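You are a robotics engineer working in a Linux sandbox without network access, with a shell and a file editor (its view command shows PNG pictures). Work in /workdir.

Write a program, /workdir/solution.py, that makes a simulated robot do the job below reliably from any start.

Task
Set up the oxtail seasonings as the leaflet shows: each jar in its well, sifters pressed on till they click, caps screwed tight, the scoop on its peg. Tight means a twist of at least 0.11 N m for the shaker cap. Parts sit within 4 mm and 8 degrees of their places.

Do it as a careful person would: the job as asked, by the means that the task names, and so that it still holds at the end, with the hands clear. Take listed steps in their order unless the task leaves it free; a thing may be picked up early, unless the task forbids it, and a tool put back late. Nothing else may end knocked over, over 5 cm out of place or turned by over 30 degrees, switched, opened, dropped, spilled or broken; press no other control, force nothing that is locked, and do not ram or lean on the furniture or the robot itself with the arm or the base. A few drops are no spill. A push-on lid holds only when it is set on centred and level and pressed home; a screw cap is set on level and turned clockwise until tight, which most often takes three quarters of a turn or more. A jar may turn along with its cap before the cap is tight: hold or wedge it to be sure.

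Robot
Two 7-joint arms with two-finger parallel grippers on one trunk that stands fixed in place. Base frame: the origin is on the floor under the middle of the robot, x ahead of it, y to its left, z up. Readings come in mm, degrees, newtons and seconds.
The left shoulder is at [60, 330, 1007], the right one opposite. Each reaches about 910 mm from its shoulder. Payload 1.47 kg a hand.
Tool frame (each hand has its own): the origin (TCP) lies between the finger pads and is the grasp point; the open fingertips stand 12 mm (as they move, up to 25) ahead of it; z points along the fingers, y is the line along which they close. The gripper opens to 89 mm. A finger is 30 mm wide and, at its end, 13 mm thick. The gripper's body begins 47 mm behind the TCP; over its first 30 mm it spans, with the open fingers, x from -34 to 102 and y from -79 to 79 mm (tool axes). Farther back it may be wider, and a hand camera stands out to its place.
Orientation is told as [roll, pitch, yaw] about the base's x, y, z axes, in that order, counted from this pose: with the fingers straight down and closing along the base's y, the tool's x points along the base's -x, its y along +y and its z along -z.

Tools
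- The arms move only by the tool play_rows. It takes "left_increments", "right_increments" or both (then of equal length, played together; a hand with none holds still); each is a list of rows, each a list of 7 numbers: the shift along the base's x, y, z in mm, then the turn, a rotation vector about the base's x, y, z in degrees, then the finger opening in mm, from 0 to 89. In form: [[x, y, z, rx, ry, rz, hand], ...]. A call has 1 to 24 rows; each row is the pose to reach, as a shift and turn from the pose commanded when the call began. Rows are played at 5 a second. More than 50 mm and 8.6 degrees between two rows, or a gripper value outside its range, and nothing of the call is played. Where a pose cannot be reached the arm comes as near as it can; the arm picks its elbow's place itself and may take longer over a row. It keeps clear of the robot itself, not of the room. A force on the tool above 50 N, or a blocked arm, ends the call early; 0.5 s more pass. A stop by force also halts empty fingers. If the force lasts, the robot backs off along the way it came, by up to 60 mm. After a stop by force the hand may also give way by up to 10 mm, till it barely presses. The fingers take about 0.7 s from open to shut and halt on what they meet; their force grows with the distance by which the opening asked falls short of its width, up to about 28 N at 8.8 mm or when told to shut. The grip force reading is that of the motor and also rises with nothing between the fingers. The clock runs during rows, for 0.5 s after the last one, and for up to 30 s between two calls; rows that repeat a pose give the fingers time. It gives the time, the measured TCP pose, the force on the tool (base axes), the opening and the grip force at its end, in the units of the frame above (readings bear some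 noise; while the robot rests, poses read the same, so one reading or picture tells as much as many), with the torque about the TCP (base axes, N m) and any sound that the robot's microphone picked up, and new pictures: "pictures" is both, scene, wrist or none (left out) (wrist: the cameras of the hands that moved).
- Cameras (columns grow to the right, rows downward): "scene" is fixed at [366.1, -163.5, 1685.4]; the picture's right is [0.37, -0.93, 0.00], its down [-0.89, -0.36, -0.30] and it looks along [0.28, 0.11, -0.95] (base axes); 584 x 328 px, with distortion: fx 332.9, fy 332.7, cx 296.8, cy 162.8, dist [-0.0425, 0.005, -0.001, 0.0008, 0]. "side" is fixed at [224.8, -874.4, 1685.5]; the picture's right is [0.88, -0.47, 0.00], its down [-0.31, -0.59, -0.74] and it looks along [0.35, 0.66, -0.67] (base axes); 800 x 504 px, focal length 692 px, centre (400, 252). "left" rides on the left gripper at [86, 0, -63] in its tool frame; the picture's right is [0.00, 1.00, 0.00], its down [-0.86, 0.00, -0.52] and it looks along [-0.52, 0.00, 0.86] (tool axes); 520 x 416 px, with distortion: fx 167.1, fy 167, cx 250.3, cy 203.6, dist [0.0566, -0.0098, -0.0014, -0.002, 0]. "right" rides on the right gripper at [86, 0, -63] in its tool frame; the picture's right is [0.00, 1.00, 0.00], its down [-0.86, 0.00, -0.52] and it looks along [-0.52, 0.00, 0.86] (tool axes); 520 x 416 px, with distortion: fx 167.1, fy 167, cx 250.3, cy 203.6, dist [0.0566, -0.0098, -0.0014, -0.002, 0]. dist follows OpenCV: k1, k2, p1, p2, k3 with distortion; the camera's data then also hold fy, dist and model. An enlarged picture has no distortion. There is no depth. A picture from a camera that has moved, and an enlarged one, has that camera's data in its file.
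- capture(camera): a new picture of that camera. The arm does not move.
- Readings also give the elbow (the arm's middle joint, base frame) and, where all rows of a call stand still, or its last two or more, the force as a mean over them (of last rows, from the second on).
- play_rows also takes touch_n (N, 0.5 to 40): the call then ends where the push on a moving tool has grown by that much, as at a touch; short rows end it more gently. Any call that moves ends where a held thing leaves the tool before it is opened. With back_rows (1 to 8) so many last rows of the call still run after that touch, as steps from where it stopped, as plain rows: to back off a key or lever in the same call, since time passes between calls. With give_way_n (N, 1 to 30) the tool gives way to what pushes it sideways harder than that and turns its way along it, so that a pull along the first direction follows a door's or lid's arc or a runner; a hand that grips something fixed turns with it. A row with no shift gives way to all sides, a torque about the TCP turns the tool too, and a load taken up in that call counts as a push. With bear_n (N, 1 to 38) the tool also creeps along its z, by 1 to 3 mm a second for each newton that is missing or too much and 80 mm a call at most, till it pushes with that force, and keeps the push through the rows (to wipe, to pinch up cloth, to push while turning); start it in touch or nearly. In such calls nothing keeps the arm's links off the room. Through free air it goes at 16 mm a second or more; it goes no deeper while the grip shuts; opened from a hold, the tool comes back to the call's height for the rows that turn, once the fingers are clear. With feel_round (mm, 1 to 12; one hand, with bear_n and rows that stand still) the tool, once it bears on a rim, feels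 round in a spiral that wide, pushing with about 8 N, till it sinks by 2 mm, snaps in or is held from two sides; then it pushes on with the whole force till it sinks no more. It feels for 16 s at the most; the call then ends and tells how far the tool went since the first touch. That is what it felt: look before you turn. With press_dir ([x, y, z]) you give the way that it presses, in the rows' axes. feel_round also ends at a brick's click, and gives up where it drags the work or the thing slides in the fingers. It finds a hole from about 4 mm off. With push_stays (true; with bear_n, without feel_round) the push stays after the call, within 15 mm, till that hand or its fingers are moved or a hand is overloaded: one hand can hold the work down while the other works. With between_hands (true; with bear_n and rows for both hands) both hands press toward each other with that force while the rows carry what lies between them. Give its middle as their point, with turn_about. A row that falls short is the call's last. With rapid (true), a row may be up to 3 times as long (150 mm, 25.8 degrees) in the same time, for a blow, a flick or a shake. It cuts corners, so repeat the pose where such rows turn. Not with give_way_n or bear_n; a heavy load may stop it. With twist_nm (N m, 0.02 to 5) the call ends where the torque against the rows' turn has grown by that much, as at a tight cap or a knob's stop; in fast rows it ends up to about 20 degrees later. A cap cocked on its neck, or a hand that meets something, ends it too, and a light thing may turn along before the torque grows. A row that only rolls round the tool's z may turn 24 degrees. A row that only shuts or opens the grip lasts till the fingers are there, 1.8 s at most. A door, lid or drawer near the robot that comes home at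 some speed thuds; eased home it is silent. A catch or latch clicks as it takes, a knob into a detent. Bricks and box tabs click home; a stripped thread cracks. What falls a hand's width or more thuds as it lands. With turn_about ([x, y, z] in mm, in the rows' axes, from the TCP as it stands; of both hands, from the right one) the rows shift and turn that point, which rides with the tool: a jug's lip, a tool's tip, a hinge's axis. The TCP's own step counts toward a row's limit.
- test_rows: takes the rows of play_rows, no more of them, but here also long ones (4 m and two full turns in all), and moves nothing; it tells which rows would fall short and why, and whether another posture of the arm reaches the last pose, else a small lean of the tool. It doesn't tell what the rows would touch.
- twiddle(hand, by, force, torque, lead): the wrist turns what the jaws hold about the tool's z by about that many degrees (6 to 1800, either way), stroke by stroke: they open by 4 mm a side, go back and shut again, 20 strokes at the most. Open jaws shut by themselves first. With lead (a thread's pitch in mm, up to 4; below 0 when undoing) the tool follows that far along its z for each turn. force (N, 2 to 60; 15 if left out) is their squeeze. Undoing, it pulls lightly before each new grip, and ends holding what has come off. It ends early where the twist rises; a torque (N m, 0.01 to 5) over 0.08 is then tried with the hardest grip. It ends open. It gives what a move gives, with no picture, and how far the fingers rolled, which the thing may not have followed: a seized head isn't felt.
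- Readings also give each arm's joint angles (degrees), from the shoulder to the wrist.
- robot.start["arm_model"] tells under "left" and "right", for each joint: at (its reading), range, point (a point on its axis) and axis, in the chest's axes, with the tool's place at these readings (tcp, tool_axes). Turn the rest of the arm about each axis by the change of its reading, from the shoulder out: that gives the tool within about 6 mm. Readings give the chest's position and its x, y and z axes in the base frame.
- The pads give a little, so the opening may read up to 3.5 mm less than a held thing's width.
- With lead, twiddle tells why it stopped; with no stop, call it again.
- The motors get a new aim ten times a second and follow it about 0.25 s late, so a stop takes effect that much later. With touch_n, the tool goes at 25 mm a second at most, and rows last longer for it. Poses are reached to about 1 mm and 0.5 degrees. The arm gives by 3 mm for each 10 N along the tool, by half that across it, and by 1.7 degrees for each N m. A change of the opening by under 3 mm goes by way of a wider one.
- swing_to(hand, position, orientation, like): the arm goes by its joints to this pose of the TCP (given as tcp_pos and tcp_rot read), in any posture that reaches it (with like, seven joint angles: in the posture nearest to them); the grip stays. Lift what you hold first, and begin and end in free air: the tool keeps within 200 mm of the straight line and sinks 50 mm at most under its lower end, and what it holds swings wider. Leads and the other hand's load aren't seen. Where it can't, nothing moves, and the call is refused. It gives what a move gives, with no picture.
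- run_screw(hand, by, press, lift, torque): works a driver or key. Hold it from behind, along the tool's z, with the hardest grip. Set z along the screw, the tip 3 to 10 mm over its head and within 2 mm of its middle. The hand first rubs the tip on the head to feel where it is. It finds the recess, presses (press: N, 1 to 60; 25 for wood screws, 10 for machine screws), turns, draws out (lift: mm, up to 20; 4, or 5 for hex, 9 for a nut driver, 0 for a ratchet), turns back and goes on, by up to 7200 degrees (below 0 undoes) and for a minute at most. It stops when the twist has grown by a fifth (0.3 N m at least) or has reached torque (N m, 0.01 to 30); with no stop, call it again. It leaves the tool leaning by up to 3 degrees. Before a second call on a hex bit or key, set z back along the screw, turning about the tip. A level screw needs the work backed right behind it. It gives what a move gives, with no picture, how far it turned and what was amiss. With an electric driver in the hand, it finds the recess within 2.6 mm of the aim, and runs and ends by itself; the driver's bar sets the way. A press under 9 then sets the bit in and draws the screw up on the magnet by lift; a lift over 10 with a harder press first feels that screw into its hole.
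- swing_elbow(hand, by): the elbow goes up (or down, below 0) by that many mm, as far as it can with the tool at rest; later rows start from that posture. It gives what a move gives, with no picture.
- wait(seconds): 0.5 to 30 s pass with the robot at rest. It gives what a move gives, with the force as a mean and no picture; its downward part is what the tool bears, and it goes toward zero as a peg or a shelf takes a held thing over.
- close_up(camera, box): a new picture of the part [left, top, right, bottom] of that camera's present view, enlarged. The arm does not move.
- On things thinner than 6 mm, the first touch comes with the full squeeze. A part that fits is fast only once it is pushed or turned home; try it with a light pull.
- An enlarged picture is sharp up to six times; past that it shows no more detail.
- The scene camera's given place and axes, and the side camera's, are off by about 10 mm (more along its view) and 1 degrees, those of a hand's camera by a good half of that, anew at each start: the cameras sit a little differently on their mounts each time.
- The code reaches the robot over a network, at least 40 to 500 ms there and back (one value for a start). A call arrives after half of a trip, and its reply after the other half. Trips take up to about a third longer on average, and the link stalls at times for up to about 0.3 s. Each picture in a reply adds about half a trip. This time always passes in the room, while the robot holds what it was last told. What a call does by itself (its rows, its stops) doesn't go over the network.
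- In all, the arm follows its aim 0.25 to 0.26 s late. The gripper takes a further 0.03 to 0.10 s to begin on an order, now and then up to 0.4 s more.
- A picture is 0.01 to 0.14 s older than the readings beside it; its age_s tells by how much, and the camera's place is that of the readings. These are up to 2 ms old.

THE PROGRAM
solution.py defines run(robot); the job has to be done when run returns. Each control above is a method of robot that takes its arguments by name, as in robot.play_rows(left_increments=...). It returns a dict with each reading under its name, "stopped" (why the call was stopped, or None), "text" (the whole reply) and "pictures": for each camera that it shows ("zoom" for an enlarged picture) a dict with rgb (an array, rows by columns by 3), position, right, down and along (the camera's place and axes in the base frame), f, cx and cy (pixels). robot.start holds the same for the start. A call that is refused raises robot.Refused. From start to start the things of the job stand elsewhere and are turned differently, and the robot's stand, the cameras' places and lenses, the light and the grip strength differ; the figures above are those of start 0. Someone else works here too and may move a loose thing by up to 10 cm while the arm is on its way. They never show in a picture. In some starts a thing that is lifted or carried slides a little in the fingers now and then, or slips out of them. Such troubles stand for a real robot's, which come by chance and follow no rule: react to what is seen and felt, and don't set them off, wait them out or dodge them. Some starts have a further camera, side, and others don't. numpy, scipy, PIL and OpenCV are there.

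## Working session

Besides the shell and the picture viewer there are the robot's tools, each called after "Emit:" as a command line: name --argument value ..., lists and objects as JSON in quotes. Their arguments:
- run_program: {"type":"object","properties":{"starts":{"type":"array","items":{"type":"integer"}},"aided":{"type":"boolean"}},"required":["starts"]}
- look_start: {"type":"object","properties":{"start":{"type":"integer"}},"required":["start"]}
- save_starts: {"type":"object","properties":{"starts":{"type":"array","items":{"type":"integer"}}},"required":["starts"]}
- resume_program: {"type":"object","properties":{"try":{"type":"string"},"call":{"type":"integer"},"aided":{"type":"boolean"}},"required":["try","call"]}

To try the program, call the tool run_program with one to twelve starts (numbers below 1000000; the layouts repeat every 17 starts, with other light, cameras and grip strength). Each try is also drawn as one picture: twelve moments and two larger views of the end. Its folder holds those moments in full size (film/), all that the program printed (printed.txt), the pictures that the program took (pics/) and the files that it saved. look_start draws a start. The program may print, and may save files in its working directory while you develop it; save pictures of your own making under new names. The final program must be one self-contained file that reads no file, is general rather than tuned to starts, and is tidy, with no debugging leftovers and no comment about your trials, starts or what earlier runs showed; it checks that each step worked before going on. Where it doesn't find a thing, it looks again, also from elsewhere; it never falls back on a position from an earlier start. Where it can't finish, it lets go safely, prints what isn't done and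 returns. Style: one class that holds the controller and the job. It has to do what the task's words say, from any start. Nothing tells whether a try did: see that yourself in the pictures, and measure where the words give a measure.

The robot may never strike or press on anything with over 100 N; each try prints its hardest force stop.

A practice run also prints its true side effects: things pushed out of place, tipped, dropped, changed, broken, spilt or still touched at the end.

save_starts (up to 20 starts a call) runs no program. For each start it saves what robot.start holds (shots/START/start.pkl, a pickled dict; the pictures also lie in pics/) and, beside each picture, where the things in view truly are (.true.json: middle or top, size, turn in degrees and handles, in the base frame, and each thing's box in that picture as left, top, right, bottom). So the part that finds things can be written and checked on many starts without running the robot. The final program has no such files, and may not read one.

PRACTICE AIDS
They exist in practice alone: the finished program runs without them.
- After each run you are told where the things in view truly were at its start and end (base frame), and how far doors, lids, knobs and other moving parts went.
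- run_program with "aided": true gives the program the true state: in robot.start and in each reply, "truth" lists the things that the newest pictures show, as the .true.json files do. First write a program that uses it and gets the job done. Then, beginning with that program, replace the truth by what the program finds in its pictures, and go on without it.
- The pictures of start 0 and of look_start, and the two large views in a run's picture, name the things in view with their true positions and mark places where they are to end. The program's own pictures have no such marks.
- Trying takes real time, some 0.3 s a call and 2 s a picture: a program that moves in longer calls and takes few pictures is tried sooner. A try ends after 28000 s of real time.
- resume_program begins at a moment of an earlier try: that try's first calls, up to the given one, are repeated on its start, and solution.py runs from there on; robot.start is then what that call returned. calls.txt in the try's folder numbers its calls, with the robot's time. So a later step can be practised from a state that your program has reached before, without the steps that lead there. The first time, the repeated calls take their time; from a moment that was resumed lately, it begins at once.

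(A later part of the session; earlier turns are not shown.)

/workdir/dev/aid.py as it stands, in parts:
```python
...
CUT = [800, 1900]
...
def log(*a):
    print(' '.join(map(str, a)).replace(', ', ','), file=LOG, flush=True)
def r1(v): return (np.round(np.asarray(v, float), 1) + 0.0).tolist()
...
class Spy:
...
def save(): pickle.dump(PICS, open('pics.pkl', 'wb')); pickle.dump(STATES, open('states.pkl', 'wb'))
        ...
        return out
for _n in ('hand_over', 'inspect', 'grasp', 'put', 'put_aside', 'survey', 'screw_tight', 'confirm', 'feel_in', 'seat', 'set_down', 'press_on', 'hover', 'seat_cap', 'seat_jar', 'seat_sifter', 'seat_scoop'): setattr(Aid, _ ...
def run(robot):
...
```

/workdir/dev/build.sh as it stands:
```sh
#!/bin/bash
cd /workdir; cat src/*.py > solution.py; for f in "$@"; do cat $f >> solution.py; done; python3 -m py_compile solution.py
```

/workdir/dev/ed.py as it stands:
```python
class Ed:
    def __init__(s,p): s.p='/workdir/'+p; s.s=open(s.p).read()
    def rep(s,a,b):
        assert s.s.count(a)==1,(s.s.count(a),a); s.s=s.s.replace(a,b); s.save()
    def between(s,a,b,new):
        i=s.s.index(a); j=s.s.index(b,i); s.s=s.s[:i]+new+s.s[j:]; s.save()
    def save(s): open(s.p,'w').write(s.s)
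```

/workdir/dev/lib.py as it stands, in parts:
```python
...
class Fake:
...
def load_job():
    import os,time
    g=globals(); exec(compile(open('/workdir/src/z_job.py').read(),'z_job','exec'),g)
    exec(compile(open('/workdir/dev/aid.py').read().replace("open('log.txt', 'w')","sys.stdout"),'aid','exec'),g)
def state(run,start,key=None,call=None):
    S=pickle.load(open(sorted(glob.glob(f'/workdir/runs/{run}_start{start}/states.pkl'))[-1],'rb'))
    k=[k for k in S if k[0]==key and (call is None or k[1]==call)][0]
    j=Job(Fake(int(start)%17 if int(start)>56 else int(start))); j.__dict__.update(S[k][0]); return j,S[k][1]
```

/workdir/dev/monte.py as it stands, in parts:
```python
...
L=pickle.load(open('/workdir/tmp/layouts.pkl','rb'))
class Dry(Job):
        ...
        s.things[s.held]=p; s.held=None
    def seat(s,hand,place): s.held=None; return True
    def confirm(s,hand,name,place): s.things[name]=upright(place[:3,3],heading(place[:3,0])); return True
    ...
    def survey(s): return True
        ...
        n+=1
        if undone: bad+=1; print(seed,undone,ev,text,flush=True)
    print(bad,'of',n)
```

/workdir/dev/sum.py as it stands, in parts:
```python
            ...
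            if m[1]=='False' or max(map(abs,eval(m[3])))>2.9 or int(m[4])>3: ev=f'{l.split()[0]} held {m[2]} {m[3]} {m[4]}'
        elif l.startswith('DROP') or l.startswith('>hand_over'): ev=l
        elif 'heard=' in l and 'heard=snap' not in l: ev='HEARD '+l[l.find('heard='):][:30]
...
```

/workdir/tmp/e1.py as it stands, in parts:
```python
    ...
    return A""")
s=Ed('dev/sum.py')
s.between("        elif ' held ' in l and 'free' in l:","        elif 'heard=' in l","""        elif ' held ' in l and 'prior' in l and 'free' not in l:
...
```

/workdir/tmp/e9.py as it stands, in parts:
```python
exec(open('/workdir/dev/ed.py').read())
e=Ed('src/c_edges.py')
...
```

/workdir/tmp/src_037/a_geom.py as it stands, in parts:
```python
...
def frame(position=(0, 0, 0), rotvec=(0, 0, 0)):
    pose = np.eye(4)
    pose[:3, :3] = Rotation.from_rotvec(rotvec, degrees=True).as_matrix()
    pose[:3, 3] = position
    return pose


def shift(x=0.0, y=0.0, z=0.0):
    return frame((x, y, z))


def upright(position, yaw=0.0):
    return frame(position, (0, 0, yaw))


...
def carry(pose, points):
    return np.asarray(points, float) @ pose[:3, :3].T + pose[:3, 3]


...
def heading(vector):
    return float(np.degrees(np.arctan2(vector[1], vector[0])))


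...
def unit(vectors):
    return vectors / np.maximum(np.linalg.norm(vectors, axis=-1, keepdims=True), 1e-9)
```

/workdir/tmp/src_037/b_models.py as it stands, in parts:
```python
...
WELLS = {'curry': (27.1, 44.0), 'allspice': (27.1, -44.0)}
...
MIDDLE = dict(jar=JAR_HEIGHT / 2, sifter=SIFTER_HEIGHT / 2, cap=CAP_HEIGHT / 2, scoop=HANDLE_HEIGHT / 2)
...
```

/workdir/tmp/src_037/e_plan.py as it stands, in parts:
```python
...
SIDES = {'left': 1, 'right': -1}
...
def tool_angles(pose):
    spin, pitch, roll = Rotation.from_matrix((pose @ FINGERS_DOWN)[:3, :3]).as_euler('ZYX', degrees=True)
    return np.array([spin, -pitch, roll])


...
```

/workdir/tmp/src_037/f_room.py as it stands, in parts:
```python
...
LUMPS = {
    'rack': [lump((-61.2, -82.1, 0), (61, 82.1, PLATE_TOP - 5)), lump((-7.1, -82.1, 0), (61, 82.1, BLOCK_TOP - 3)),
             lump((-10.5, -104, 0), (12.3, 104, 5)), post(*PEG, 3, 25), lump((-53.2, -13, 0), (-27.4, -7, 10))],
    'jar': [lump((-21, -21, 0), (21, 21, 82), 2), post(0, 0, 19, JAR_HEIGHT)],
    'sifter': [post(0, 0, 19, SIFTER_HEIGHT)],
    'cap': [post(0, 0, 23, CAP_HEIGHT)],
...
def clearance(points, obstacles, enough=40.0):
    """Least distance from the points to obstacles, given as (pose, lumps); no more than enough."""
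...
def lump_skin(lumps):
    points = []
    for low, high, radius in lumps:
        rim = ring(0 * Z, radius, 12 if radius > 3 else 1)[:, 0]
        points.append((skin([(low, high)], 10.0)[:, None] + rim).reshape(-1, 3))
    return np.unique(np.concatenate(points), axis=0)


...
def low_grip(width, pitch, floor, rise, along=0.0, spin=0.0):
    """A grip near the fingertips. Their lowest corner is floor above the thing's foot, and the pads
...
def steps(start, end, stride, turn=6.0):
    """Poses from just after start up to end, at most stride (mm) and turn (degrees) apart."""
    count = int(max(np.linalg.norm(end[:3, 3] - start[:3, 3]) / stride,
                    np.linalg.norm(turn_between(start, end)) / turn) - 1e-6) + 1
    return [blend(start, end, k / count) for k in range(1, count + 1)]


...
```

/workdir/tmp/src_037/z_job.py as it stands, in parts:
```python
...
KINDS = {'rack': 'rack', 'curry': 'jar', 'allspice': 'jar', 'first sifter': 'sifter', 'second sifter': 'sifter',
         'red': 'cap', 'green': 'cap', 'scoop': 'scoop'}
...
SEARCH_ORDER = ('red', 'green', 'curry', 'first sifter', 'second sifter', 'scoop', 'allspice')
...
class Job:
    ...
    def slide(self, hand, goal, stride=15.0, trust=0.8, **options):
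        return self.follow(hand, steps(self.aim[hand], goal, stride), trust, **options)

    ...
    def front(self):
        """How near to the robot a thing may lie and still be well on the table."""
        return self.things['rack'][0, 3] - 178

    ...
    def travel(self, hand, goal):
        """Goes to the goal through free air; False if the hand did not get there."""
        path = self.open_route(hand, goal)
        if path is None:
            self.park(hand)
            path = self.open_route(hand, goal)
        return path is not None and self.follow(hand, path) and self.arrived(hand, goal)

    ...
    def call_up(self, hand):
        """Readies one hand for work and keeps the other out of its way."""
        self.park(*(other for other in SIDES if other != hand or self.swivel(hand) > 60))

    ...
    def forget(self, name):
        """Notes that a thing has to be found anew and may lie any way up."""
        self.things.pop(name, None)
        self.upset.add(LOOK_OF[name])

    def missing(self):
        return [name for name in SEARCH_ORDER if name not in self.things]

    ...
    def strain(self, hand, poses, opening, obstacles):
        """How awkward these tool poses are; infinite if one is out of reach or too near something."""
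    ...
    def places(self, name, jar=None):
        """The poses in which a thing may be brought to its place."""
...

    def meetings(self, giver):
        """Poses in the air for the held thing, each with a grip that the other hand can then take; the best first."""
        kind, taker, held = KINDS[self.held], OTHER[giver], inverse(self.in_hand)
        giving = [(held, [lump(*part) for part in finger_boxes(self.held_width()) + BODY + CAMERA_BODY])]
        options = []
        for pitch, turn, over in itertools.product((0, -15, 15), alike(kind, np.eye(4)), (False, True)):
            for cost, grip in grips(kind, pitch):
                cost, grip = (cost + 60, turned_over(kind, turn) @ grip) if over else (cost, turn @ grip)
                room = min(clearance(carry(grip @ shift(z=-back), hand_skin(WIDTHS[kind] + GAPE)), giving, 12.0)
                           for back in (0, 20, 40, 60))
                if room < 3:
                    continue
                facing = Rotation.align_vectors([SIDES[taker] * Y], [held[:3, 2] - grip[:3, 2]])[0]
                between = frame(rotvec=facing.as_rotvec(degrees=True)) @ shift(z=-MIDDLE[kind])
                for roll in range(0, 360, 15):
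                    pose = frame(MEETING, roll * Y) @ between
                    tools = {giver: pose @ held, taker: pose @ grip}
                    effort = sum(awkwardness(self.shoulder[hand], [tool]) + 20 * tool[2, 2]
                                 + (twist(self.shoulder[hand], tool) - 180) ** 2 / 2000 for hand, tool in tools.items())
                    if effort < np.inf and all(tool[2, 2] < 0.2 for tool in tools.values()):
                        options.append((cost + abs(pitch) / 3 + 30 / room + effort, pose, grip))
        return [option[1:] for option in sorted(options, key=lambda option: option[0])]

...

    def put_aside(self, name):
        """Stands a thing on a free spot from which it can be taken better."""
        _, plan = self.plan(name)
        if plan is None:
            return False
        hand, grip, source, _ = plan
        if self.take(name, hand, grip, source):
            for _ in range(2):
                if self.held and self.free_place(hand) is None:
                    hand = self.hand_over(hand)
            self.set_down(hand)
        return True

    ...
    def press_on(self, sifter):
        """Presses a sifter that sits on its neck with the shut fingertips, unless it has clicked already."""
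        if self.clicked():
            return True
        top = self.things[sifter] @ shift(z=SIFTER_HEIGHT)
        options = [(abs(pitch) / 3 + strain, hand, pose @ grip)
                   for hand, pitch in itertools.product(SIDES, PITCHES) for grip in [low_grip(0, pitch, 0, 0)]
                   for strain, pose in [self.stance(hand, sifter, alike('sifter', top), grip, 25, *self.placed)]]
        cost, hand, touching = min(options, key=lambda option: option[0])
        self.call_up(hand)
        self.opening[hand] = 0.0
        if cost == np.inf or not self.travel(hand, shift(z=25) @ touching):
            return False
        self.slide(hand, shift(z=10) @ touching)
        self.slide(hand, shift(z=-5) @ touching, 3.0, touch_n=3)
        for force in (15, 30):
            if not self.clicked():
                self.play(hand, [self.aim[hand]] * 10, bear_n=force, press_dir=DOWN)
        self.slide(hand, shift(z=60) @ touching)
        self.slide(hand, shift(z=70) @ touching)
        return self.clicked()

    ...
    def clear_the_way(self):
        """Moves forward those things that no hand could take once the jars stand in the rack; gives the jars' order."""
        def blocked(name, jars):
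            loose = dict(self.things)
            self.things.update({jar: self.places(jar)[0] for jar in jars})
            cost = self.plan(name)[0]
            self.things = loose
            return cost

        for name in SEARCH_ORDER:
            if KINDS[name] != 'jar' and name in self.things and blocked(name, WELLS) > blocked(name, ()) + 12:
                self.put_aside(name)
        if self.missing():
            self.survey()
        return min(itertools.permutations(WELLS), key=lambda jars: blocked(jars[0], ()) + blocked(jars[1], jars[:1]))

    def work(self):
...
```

```bash
cd /workdir; cat > tmp/e10.py <<'EOF'
exec(open('/workdir/dev/ed.py').read())
e=Ed('src/z_job.py')
e.rep('''    def meetings(self, giver):''','''    def best_push(self, name):
        """The hand and the stroke that best push a thing into the open with shut fingertips; None if none does."""
        obstacles, body = self.obstacles(name), carry(self.things[name], lump_skin(LUMPS[KINDS[name]]))
        foot, best = np.r_[body[:, :2].mean(0), body[:, 2].min()], (np.inf, None)
        for angle, length in itertools.product(range(0, 360, 15), (50, 110)):
            way = upright((0, 0, 0), angle)[:3, 0]
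            rooms = [clearance(body + far * way, obstacles, 50.0) for far in range(0, length + 1, 10)]
            if min(rooms) < min(rooms[0], 6) - 1 or (body + length * way)[:, 0].min() < self.front():
                continue
            behind = foot + way * (((body - foot) @ way).min() - 22)
            for hand, pitch, turn in itertools.product(SIDES, (0, -15, -30, -45), range(120, 241, 30)):
                cost = abs(pitch) / 3 - rooms[-1] + length * (0.1 + 0.4 * way[0])
                if cost < best[0]:
                    start = upright(behind, heading(behind - self.shoulder[hand]) + turn) @ low_grip(0, pitch, 3.0, 0)
                    stroke = [shift(z=60) @ start] + steps(start, frame((length + 12) * way) @ start, 20.0)
                    cost += self.strain(hand, stroke + [start], 0, obstacles)
                    best = min(best, (cost, (hand, start, stroke[-1])), key=lambda option: option[0])
        return best[1]

    def meetings(self, giver):''')
e.rep('''    def put_aside(self, name):
        """Stands a thing on a free spot from which it can be taken better."""
        _, plan = self.plan(name)
        if plan is None:
            return False
''','''    def push_clear(self, name):
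        """Pushes a thing that no grip fits to where there is more room; False if there is no way to."""
        push = self.best_push(name)
        if push is None:
            return False
        hand, start, end = push
        self.call_up(hand)
        self.opening[hand] = 0.0
        if self.travel(hand, shift(z=60) @ start) and self.slide(hand, start, touch_n=3):
            self.slide(hand, end, touch_n=6)
        self.slide(hand, shift(z=60) @ self.aim[hand], trust=1.0)
        self.forget(name)
        return True

    def put_aside(self, name):
        """Brings a thing to a free spot from which it can be taken better; False if there is no way to."""
        _, plan = self.plan(name)
        if plan is None:
            return self.push_clear(name)
''')
e.rep('''        for name in SEARCH_ORDER:
            if KINDS[name] != 'jar' and name in self.things and blocked(name, WELLS) > blocked(name, ()) + 12:
                self.put_aside(name)
        if self.missing():
            self.survey()
        return min(''','''        for name in SEARCH_ORDER:
            for _ in range(3):
                if KINDS[name] == 'jar' or blocked(name, WELLS) < blocked(name, ()) + 12 or not self.put_aside(name):
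                    break
                if self.missing() and not self.survey():
                    return list(WELLS)
        return min(''')
e=Ed('dev/monte.py')
e.rep('''    def seat(s''','''    def push_clear(s,name):
        p=s.best_push(name); s.ev.append('push '+name+('' if p is None else f' {p[0]} {tool_angles(p[1]).round()} {(p[2]-p[1])[:2,3].round()}'))
        if p is None: return False
        d=(p[2]-p[1])[:3,3]; s.things[name]=frame(d-12*unit(d))@s.things[name]; return True
    def seat(s''')
e.rep("if undone: bad+=1; print","bad+=bool(undone)\n        if undone or any('push' in e for e in ev): print")
e=Ed('dev/aid.py'); e.rep("('hand_over', 'inspect',","('push_clear', 'hand_over', 'inspect',")
e=Ed('dev/sum.py'); e.rep("l.startswith('>hand_over')","l.startswith(('>hand_over','>push_clear'))")
EOF
python3 tmp/e10.py; time python3 dev/monte.py x 64 x; cat > tmp/t.py <<'EOF'
exec(open('/workdir/dev/lib.py').read()); load_job()
import time
j,a=state('034',3,'put_aside')
for k in range(3):
    t=time.time(); p=j.best_push('allspice'); print(p[0],tool_angles(p[1]),p[1][:3,3],p[2][:3,3],time.time()-t)
    d=(p[2]-p[1])[:3,3]; j.things['allspice']=frame(d-12*unit(d))@j.things['allspice']
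    c,p=j.plan('allspice'); print(c)
    if p: print(p[0],tool_angles(p[2]@p[1]),(p[2]@p[1])[:3,3]); break
EOF
python3 tmp/t.py
```

```text
64 [] ['push scoop left [140. -30.   0.] [ 16. -60.]', 'aside scoop'] rack 110 leaf 900 al556,285/-159 cu690,218/-113 se808,-368 sc809,8/80 gr758,-310 fi839,-193 re622,113
0 of 1
real	0m25.698s
user	0m24.621s
sys	0m0.182s
Traceback (most recent call last):
  File "/workdir/tmp/t.py", line 5, in <module>
    t=time.time(); p=j.best_push('allspice'); print(p[0],tool_angles(p[1]),p[1][:3,3],p[2][:3,3],time.time()-t)
                                                    ~^^^
TypeError: 'NoneType' object is not subscriptable
```

```bash
cd /workdir; python3 - <<'EOF'
exec(open('/workdir/dev/ed.py').read())
e=Ed('src/z_job.py')
e.rep("        foot, best = np.r_[body[:, :2].mean(0), body[:, 2].min()], (np.inf, None)\n","        middle = np.r_[body[:, :2].mean(0), body[:, 2].min() + min(np.ptp(body[:, 2]) / 3, 18)]\n        best = (np.inf, None)\n")
e.rep("behind = foot + way * (((body - foot) @ way).min() - 22)","behind = middle + way * (((body - middle) @ way).min() - 22)")
e.rep("low_grip(0, pitch, 3.0, 0)\n                    stroke","low_grip(0, pitch, 0, 0)\n                    stroke")
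EOF
cat > tmp/t.py <<'EOF'
exec(open('/workdir/dev/lib.py').read()); load_job()
import time
j,a=state('034',3,'put_aside'); name='allspice'
print(j.leaflet[:3,3],{k:v[:2,3].round() for k,v in j.things.items()})
obstacles, body = j.obstacles(name), carry(j.things[name], lump_skin(LUMPS[KINDS[name]]))
for angle in range(240,300,5):
    way = upright((0, 0, 0), angle)[:3, 0]
    print(angle,np.round([clearance(body + far * way, obstacles, 50.0) for far in range(0, 111, 10)]))
for k in range(3):
    t=time.time(); p=j.best_push('allspice')
    if p is None: print('none'); break
    print(p[0],tool_angles(p[1]),p[1][:3,3],p[2][:3,3],time.time()-t)
    d=(p[2]-p[1])[:3,3]; j.things['allspice']=frame(d-12*unit(d))@j.things['allspice']
    c,p=j.plan('allspice'); print(c)
    if p: print(p[0],tool_angles(p[2]@p[1]),(p[2]@p[1])[:3,3]); break
EOF
python3 tmp/t.py
```

```text
[822.   276.   739.07] {'rack': array([695., 160.]), 'red': array([550., -10.]), 'green': array([798., -23.]), 'curry': array([553., 231.]), 'first sifter': array([ 740., -153.]), 'second sifter': array([ 609., -219.]), 'scoop': array([657., -23.]), 'allspice': array([800., 137.])}
240 [-7. -5. -2.  2.  2. -1. -5. -1.  4.  8. 12. 10.]
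245 [-7. -5. -3. -0.  1. -2. -2. -3. -3.  0.  3.  6.]
250 [-7. -5. -4. -2. -0. -6. -7. -8. -9. -7. -5. -3.]
255 [ -7.  -6.  -5.  -4.  -3.  -9.  -9. -11. -11. -11. -11. -11.]
260 [ -7.  -6.  -6.  -5.  -5.  -9.  -9. -11. -11. -11. -11. -11.]
265 [ -7.  -7.  -7.  -7.  -6.  -9.  -9. -11. -11. -11. -11. -11.]
270 [ -7.  -7.  -7.  -8.  -9. -10. -10. -11. -11. -11.  -9.  -9.]
275 [ -7.  -8.  -9. -11. -12. -13. -12. -11. -11. -11.  -9.  -9.]
280 [ -7.  -8. -11. -13. -15. -17. -13. -11. -11. -11. -11. -11.]
285 [ -7.  -9. -12. -15. -18. -21. -15. -10. -11. -11. -11. -11.]
290 [ -7. -10. -14. -17. -21. -23. -17.  -9. -11. -11. -11. -10.]
295 [ -7. -10. -15. -19. -23. -25. -19. -11. -11. -11.  -7.  -2.]
left [156.66 -45.     0.  ] [789.05  15.42 782.99] [789.05  77.42 782.99] 1.3606083393096924
inf
left [130.03 -45.     0.  ] [790.86  67.84 782.99] [790.86 129.84 782.99] 1.3474931716918945
inf
left [-136.45  -45.      0.  ] [790.32 108.31 782.99] [790.32 170.31 782.99] 1.2123651504516602
inf
```

```bash
cd /workdir; cat > tmp/e11.py <<'EOF'
exec(open('/workdir/dev/ed.py').read())
e=Ed('src/z_job.py')
e.between('    def best_push(self','    def meetings(self','''    def grip_cost(self, name, supposed):
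        """The cost of taking a thing if some things lay in these other poses."""
        known, self.things = self.things, {**self.things, **supposed}
        cost, _ = self.plan(name)
        self.things = known
        return cost

    def best_push(self, name):
        """The hand and the stroke that push a thing to where a grip fits it; None if there are none."""
        obstacles, body = self.obstacles(name), carry(self.things[name], lump_skin(LUMPS[KINDS[name]]))
        middle, options = np.r_[body[:, :2].mean(0), body[:, 2].min() + min(np.ptp(body[:, 2]) / 3, 18)], []
        for angle, length in itertools.product(range(0, 360, 15), (50, 90, 130)):
            way = upright((0, 0, 0), angle)[:3, 0]
            rooms = [clearance(body + far * way, obstacles, 50.0) for far in range(0, length + 1, 10)]
            if min(rooms) < min(rooms[0], 6) - 3 or (body + length * way)[:, 0].min() < self.front():
                continue
            behind = middle + way * (((body - middle) @ way).min() - 22)
            for hand, pitch, turn in itertools.product(SIDES, (0, -15, -30, -45), range(120, 241, 30)):
                start = upright(behind, heading(behind - self.shoulder[hand]) + turn) @ low_grip(0, pitch, 0, 0)
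                end = frame((length + 12) * way) @ start
                strain = self.strain(hand, [start, shift(z=60) @ start] + steps(start, end, 20.0), 0, obstacles)
                if strain < np.inf:
                    cost = strain + abs(pitch) / 3 - rooms[-1] + length * (0.1 + 0.4 * way[0])
                    options.append((cost, frame(length * way) @ self.things[name], (hand, start, end)))
                    break
        return next((push for _, pose, push in sorted(options, key=lambda option: option[0])[:12]
                     if self.grip_cost(name, {name: pose}) < np.inf), None)

''')
e.rep('''            loose = dict(self.things)
            self.things.update({jar: self.places(jar)[0] for jar in jars})
            cost = self.plan(name)[0]
            self.things = loose
            return cost
''','''            return self.grip_cost(name, {jar: self.places(jar)[0] for jar in jars})
''')
e.rep("for hand, pitch, turn in itertools.product(SIDES, (0, -15, -30, -45), range(120, 241, 30)):","for pitch, turn, hand in itertools.product((0, -15, -30, -45), (180, 150, 210, 120, 240), SIDES):")
EOF
python3 tmp/e11.py; time python3 dev/monte.py x 64 x; python3 tmp/t.py | tail -3
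cat > tmp/t2.py <<'EOF'
__name__='x'; exec(open('/workdir/dev/monte.py').read())
def one2(seed):
    rng=np.random.default_rng(seed); n=int(rng.integers(17)); j=Dry(Fake(n)); s=L[n]; j.ev=[]
    j.table=s['table']; j.things=dict(s['things']); j.leaflet=s['leaflet']; r=j.things['rack']
    name=str(rng.choice(['curry','allspice'])); del j.things[name]
    if rng.random()<.5: o='curry' if name=='allspice' else 'allspice'; j.things[o]=j.places(o)[0]
    while True:
        p=upright((rng.uniform(600,840),r[1,3]+rng.uniform(-170,200),j.table+23),rng.uniform(0,360))@frame(rotvec=90*X)@shift(z=-50)
        pts=carry(p,lump_skin(LUMPS['jar']))
        if clearance(pts,j.obstacles())>2: break
    j.things[name]=p; c,plan=j.plan(name); m=carry(p,50*Z)
    lean=None if plan is None else round(abs(tool_angles(plan[2]@plan[1])[2]))
    push=None if plan else j.best_push(name)
    return n,round(m[0]),round(m[1]-r[1,3]),round(heading(p[:3,2])),lean,push is not None
R=Pool(2).map(one2,range(120))
print('plain',sum(r[4] is not None and r[4]<4 for r in R),'lean',sum(r[4] is not None and r[4]>=4 for r in R),'push',sum(r[5] for r in R))
print([r[:4] for r in R if r[4] is None and not r[5]])
EOF
sed -i "s/^__name__='x'; exec(open('\/workdir\/dev\/monte.py').read())/exec(open('\/workdir\/dev\/monte.py').read().split('if __name__')[0])/" tmp/t2.py; time OMP_NUM_THREADS=1 timeout 500 python3 tmp/t2.py
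```

```text
64 [] ['push scoop left [170. -30.   0.] [ 16. -60.]', 'aside scoop'] rack 110 leaf 900 al556,285/-159 cu690,218/-113 se808,-368 sc809,8/80 gr758,-310 fi839,-193 re622,113
0 of 1
left [137.13 -30.     0.  ] [795.7  161.45 783.73] [795.7   99.45 783.73] 5.38728928565979
91.9253922228847
right [-77.22 -46.24  26.67] [788.8   38.01 775.75]
plain 80 lean 26 push 8
[(11, 679, 154, -108), (1, 825, 47, 31), (7, 839, 199, -109), (0, 819, 56, 70), (7, 822, 198, -118), (9, 783, 158, -65)]
real	0m26.861s
user	0m25.778s
sys	0m0.159s

real	1m11.228s
user	2m2.818s
sys	0m0.632s
```

```bash
cd /workdir; cat > dev/force.py <<'EOF'

_make = makeshift_grips
class Force(Topple):
    """Practice only: tries pushes on things that need none, and only leaning grips on lying jars."""
    pushed = False
    def best_push(self, name):
        out = super().best_push(name)
        log('PUSH', name, r1(carry(self.things[name], MIDDLE[KINDS[name]] * Z)), out and (out[0], r1(tool_angles(out[1])), r1((out[2] - out[1])[:2, 3])))
        return out
    def clear_the_way(self):
        if abs(self.things['rack'][1, 3] - 160) > 20:
            self.push_clear('scoop'); self.push_clear(random.choice(('red', 'first sifter'))); self.survey()
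        return super().clear_the_way()
    def put_aside(self, name):
        global makeshift_grips
        if abs(self.things['rack'][1, 3] - 160) > 20:
            if not self.pushed and KINDS[name] == 'jar':
                self.pushed = True
                if self.push_clear(name): return True
            makeshift_grips = lambda kind, pitch, tilt: [(c, g) for c, g in _make(kind, pitch, tilt) if kind != 'jar' or tilt < 30 or 0.25 < min(abs(g[0, 1]), abs(g[1, 1]))]
        return super().put_aside(name)
def run(robot):
    try: Force(Spy(robot)).run()
    finally: save()
CUT[:] = 420, 1200
EOF
sed -i "s/l.startswith('DROP')/l.startswith(('DROP','PUSH'))/" dev/sum.py; dev/build.sh dev/aid.py dev/drop3.py dev/force.py
```

```text
(no output)
```

Emit:
run_program --starts '[3,5,7,1]' --aided true

```text
start 3: the program ran to its end; ended at 510 s after 253 calls; force stops 0; side effects: none; picture: runs/039_start3/film.png
truly, at the start (base frame, mm): square curry jar middle [552.0, 228.0, 790.0], turned 135.0 degrees; square allspice jar middle [687.0, 418.0, 790.0], turned 152.0 degrees; measuring scoop middle [657.0, -22.0, 749.0], turned 128.0 degrees; sifter middle [740.0, -150.0, 744.0], turned 142.0 degrees; shaker cap middle [551.0, -10.0, 751.0], turned 32.0 degrees; sifter middle [610.0, -216.0, 744.0], turned -56.0 degrees; shaker cap middle [798.0, -22.0, 751.0], turned 99.0 degrees; large curried oxtail piece middle [586.0, -324.0, 761.0], turned 131.0 degrees; large curried oxtail piece middle [654.0, -325.0, 761.0], turned -70.0 degrees; small curried oxtail piece middle [583.0, -398.0, 761.0], turned -70.0 degrees; butcher tray middle [620.0, -400.0, 747.0], turned -90.0 degrees; large curried oxtail piece middle [654.0, -400.0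, 761.0], turned -3.0 degrees
truly, at the end (base frame, mm): square curry jar middle [720.0, 205.0, 798.0], turned 0.0 degrees; square allspice jar middle [722.0, 115.0, 798.0], turned -90.0 degrees; measuring scoop middle [657.0, -22.0, 749.0], turned 128.0 degrees; sifter middle [740.0, -150.0, 744.0], turned 142.0 degrees; shaker cap middle [551.0, -10.0, 751.0], turned 32.0 degrees; sifter middle [610.0, -216.0, 744.0], turned -56.0 degrees; shaker cap middle [798.0, -22.0, 751.0], turned 99.0 degrees; large curried oxtail piece middle [587.0, -475.0, 761.0], turned 64.0 degrees; small curried oxtail piece middle [583.0, -398.0, 761.0], turned -70.0 degrees; large curried oxtail piece middle [586.0, -324.0, 761.0], turned 131.0 degrees; butcher tray middle [620.0, -400.0, 747.0], turned -90.0 degrees
Not done: the sifter clicked on the curry jar; the sifter clicked on the allspice jar; the cap tight on the curry jar; the cap tight on the allspice jar; the scoop on its peg

start 5: the program crashed; ended at 1012 s after 421 calls; force stops 0; side effects: none; picture: runs/039_start5/film.png
truly, at the start (base frame, mm): square curry jar middle [578.0, 267.0, 790.0], turned 60.0 degrees; square allspice jar middle [826.0, 186.0, 790.0], turned 25.0 degrees; measuring scoop middle [710.0, -76.0, 749.0], turned 93.0 degrees; sifter middle [752.0, 237.0, 744.0], turned 104.0 degrees; shaker cap middle [560.0, 141.0, 751.0], turned -161.0 degrees; sifter middle [831.0, -59.0, 744.0], turned -4.0 degrees; shaker cap middle [607.0, -147.0, 751.0], turned 150.0 degrees; large curried oxtail piece middle [586.0, -374.0, 761.0], turned 131.0 degrees; large curried oxtail piece middle [654.0, -375.0, 761.0], turned -70.0 degrees; small curried oxtail piece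 middle [583.0, -448.0, 761.0], turned -70.0 degrees
truly, at the end (base frame, mm): square curry jar middle [578.0, 267.0, 790.0], turned 60.0 degrees; square allspice jar middle [832.0, 341.0, 763.0], turned 3.0 degrees; measuring scoop middle [633.0, -88.0, 749.0], turned 125.0 degrees; sifter middle [752.0, 237.0, 744.0], turned 104.0 degrees; shaker cap middle [532.0, 98.0, 751.0], turned 180.0 degrees; sifter middle [831.0, -59.0, 744.0], turned -4.0 degrees; shaker cap middle [607.0, -147.0, 751.0], turned 150.0 degrees; leaflet middle [985.0, 85.0, 873.0], turned -87.0 degrees; large curried oxtail piece middle [587.0, -525.0, 761.0], turned 64.0 degrees; small curried oxtail piece middle [583.0, -448.0, 761.0], turned -70.0 degrees; large curried oxtail piece middle [586.0, -374.0, 761.0], turned 131.0 degrees; butcher tray middle [620.0, -450.0, 747.0], turned -90.0 degrees; small curried oxtail piece middle [654.0, -526.0, 761.0], turned -3.0 degrees; large curried oxtail piece middle [654.0, -450.0, 761.0], turned -3.0 degrees
Traceback (most recent call last):
  File "solution.py", line 2008, in run
    try: Force(Spy(robot)).run()
         ~~~~~~~~~~~~~~~~~~~~~^^
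  File "solution.py", line 1831, in run
    self.work()
    ~~~~~~~~~^^
  File "solution.py", line 1813, in work
    if not self.put(jar):
           ~~~~~~~~^^^^^
  File "solution.py", line 1978, in put
    return KINDS[name] == 'jar' and super().put(name, jar)
                                    ~~~~~~~~~~~^^^^^^^^^^^
  File "solution.py", line 1907, in method
    out = getattr(super(Aid, self), name)(*a, **k)
  File "solution.py", line 1702, in put
    if self.missing() and not self.survey():
                              ~~~~~~~~~~~^^
  File "solution.py", line 1907, in method
    out = getattr(super(Aid, self), name)(*a, **k)
  File "solution.py", line 1289, in survey
    overview = self.find('scene', inspected)
  File "solution.py", line 1273, in find
    pose = self.inspect(name, eye, carry(guess, LOOKS[look][2] * Z))
  File "solution.py", line 1907, in method
    out = getattr(super(Aid, self), name)(*a, **k)
  File "solution.py", line 1141, in inspect
    self.travel(hand, self.lookout(hand, ray.mean(0), turn, pitch, 170 - top / 4))
    ~~~~~~~~~~~^^^^^^^^^^^^^^^^^^^^^^^^^^^^^^^^^^^^^^^^^^^^^^^^^^^^^^^^^^^^^^^^^^^
  File "solution.py", line 1060, in travel
    path = self.open_route(hand, goal)
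  File "solution.py", line 1055, in open_route
    test = self.robot.test_rows(**self.rows(hand, path[::-stride][::-1]))
  File "solution.py", line 1874, in call
    if self.n > CUT[0] or out.get("time", 0) > CUT[1]: raise RuntimeError('practice cut off')
                                                       ^^^^^^^^^^^^^^^^^^^^^^^^^^^^^^^^^^^^^^
RuntimeError: practice cut off

start 7: the program crashed; ended at 994 s after 421 calls; force stops 0; side effects: none; picture: runs/039_start7/film.png
truly, at the start (base frame, mm): square curry jar middle [563.0, 152.0, 790.0], turned -49.0 degrees; square allspice jar middle [738.0, 171.0, 790.0], turned -103.0 degrees; measuring scoop middle [825.0, -59.0, 749.0], turned -76.0 degrees; sifter middle [584.0, 5.0, 744.0], turned 84.0 degrees; shaker cap middle [627.0, -218.0, 751.0], turned 83.0 degrees; sifter middle [680.0, -396.0, 744.0], turned -34.0 degrees; shaker cap middle [733.0, -213.0, 751.0], turned 173.0 degrees; small curried oxtail piece middle [583.0, -598.0, 761.0], turned -70.0 degrees; large curried oxtail piece middle [587.0, -675.0, 761.0], turned 64.0 degrees; large curried oxtail piece middle [587.0, -524.0, 761.0], turned 131.0 degrees; butcher tray middle [620.0, -600.0, 747.0], turned -90.0 degrees; large curried oxtail piece middle [654.0, -600.0, 761.0], turned -3.0 degrees; small curried oxtail piece middle [654.0, -676.0, 761.0], turned -3.0 degrees; large curried oxtail piece middle [654.0, -525.0, 761.0], turned -70.0 degrees
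truly, at the end (base frame, mm): square curry jar middle [720.0, 4.0, 798.0], turned 0.0 degrees; square allspice jar middle [612.0, -55.0, 769.0], turned -79.0 degrees; measuring scoop middle [826.0, -31.0, 749.0], turned -75.0 degrees; sifter middle [584.0, 5.0, 744.0], turned 84.0 degrees; shaker cap middle [627.0, -218.0, 751.0], turned 83.0 degrees; sifter middle [546.0, -390.0, 744.0], turned -21.0 degrees; shaker cap middle [733.0, -213.0, 751.0], turned 173.0 degrees; large curried oxtail piece middle [587.0, -524.0, 761.0], turned 131.0 degrees; small curried oxtail piece middle [583.0, -598.0, 761.0], turned -70.0 degrees; leaflet middle [995.0, -59.0, 873.0], turned -91.0 degrees; large curried oxtail piece middle [587.0, -675.0, 761.0], turned 64.0 degrees; butcher tray middle [620.0, -600.0, 747.0], turned -90.0 degrees; large curried oxtail piece middle [654.0, -525.0, 761.0], turned -70.0 degrees
Traceback (most recent call last):
  File "solution.py", line 2008, in run
    try: Force(Spy(robot)).run()
         ~~~~~~~~~~~~~~~~~~~~~^^
  File "solution.py", line 1831, in run
    self.work()
    ~~~~~~~~~^^
  File "solution.py", line 1813, in work
    if not self.put(jar):
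           ~~~~~~~~^^^^^
  File "solution.py", line 1978, in put
    return KINDS[name] == 'jar' and super().put(name, jar)
                                    ~~~~~~~~~~~^^^^^^^^^^^
  File "solution.py", line 1907, in method
    out = getattr(super(Aid, self), name)(*a, **k)
  File "solution.py", line 1702, in put
    if self.missing() and not self.survey():
                              ~~~~~~~~~~~^^
  File "solution.py", line 1907, in method
    out = getattr(super(Aid, self), name)(*a, **k)
  File "solution.py", line 1289, in survey
    overview = self.find('scene', inspected)
  File "solution.py", line 1273, in find
    pose = self.inspect(name, eye, carry(guess, LOOKS[look][2] * Z))
  File "solution.py", line 1907, in method
    out = getattr(super(Aid, self), name)(*a, **k)
  File "solution.py", line 1141, in inspect
    self.travel(hand, self.lookout(hand, ray.mean(0), turn, pitch, 170 - top / 4))
    ~~~~~~~~~~~^^^^^^^^^^^^^^^^^^^^^^^^^^^^^^^^^^^^^^^^^^^^^^^^^^^^^^^^^^^^^^^^^^^
  File "solution.py", line 1064, in travel
    return path is not None and self.follow(hand, path) and self.arrived(hand, goal)
                                ~~~~~~~~~~~^^^^^^^^^^^^
  File "solution.py", line 974, in follow
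    if not self.play(hand, part + part[-1:] * (2 * last), trust * last, **options):
           ~~~~~~~~~^^^^^^^^^^^^^^^^^^^^^^^^^^^^^^^^^^^^^^^^^^^^^^^^^^^^^^^^^^^^^^
  File "solution.py", line 1913, in play
    ok = super().play(hand, poses, trust, **options)
  File "solution.py", line 965, in play
    self.now = self.robot.play_rows(**self.rows(hand, poses), **options)
               ~~~~~~~~~~~~~~~~~~~~^^^^^^^^^^^^^^^^^^^^^^^^^^^^^^^^^^^^^
  File "solution.py", line 1874, in call
    if self.n > CUT[0] or out.get("time", 0) > CUT[1]: raise RuntimeError('practice cut off')
                                                       ^^^^^^^^^^^^^^^^^^^^^^^^^^^^^^^^^^^^^^
RuntimeError: practice cut off

start 1: the program crashed; ended at 1082 s after 421 calls; force stops 0; side effects: none; picture: runs/039_start1/film.png
truly, at the start (base frame, mm): square curry jar middle [575.0, 53.0, 790.0], turned 82.0 degrees; square allspice jar middle [606.0, 275.0, 790.0], turned 136.0 degrees; measuring scoop middle [802.0, -16.0, 749.0], turned -65.0 degrees; sifter middle [565.0, 166.0, 744.0], turned -21.0 degrees; shaker cap middle [612.0, -79.0, 751.0], turned -174.0 degrees; sifter middle [553.0, -155.0, 744.0], turned -39.0 degrees; shaker cap middle [699.0, 227.0, 751.0], turned -120.0 degrees; large curried oxtail piece middle [586.0, -424.0, 761.0], turned 131.0 degrees; large curried oxtail piece middle [654.0, -425.0, 761.0], turned -70.0 degrees
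truly, at the end (base frame, mm): square curry jar middle [536.0, -14.0, 763.0], turned -40.0 degrees; square allspice jar middle [604.0, 59.0, 785.0], turned 153.0 degrees; measuring scoop middle [795.0, -33.0, 749.0], turned -64.0 degrees; sifter middle [565.0, 166.0, 744.0], turned -21.0 degrees; shaker cap middle [554.0, -67.0, 751.0], turned -165.0 degrees; sifter middle [553.0, -155.0, 744.0], turned -39.0 degrees; shaker cap middle [699.0, 227.0, 751.0], turned -120.0 degrees; leaflet middle [979.0, 83.0, 873.0], turned -94.0 degrees; small curried oxtail piece middle [583.0, -498.0, 761.0], turned -70.0 degrees; large curried oxtail piece middle [586.0, -424.0, 761.0], turned 131.0 degrees; large curried oxtail piece middle [587.0, -575.0, 761.0], turned 64.0 degrees; butcher tray middle [620.0, -500.0, 747.0], turned -90.0 degrees; large curried oxtail piece middle [654.0, -500.0, 761.0], turned -3.0 degrees
Traceback (most recent call last):
  File "solution.py", line 2008, in run
    try: Force(Spy(robot)).run()
         ~~~~~~~~~~~~~~~~~~~~~^^
  File "solution.py", line 1831, in run
    self.work()
    ~~~~~~~~~^^
  File "solution.py", line 1813, in work
    if not self.put(jar):
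           ~~~~~~~~^^^^^
  File "solution.py", line 1978, in put
    return KINDS[name] == 'jar' and super().put(name, jar)
                                    ~~~~~~~~~~~^^^^^^^^^^^
  File "solution.py", line 1907, in method
    out = getattr(super(Aid, self), name)(*a, **k)
  File "solution.py", line 1702, in put
    if self.missing() and not self.survey():
                              ~~~~~~~~~~~^^
  File "solution.py", line 1907, in method
    out = getattr(super(Aid, self), name)(*a, **k)
  File "solution.py", line 1291, in survey
    self.find(hand, inspected)
    ~~~~~~~~~^^^^^^^^^^^^^^^^^
  File "solution.py", line 1273, in find
    pose = self.inspect(name, eye, carry(guess, LOOKS[look][2] * Z))
  File "solution.py", line 1907, in method
    out = getattr(super(Aid, self), name)(*a, **k)
  File "solution.py", line 1141, in inspect
    self.travel(hand, self.lookout(hand, ray.mean(0), turn, pitch, 170 - top / 4))
    ~~~~~~~~~~~^^^^^^^^^^^^^^^^^^^^^^^^^^^^^^^^^^^^^^^^^^^^^^^^^^^^^^^^^^^^^^^^^^^
  File "solution.py", line 1060, in travel
    path = self.open_route(hand, goal)
  File "solution.py", line 1055, in open_route
    test = self.robot.test_rows(**self.rows(hand, path[::-stride][::-1]))
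  File "solution.py", line 1874, in call
    if self.n > CUT[0] or out.get("time", 0) > CUT[1]: raise RuntimeError('practice cut off')
                                                       ^^^^^^^^^^^^^^^^^^^^^^^^^^^^^^^^^^^^^^
RuntimeError: practice cut off
```

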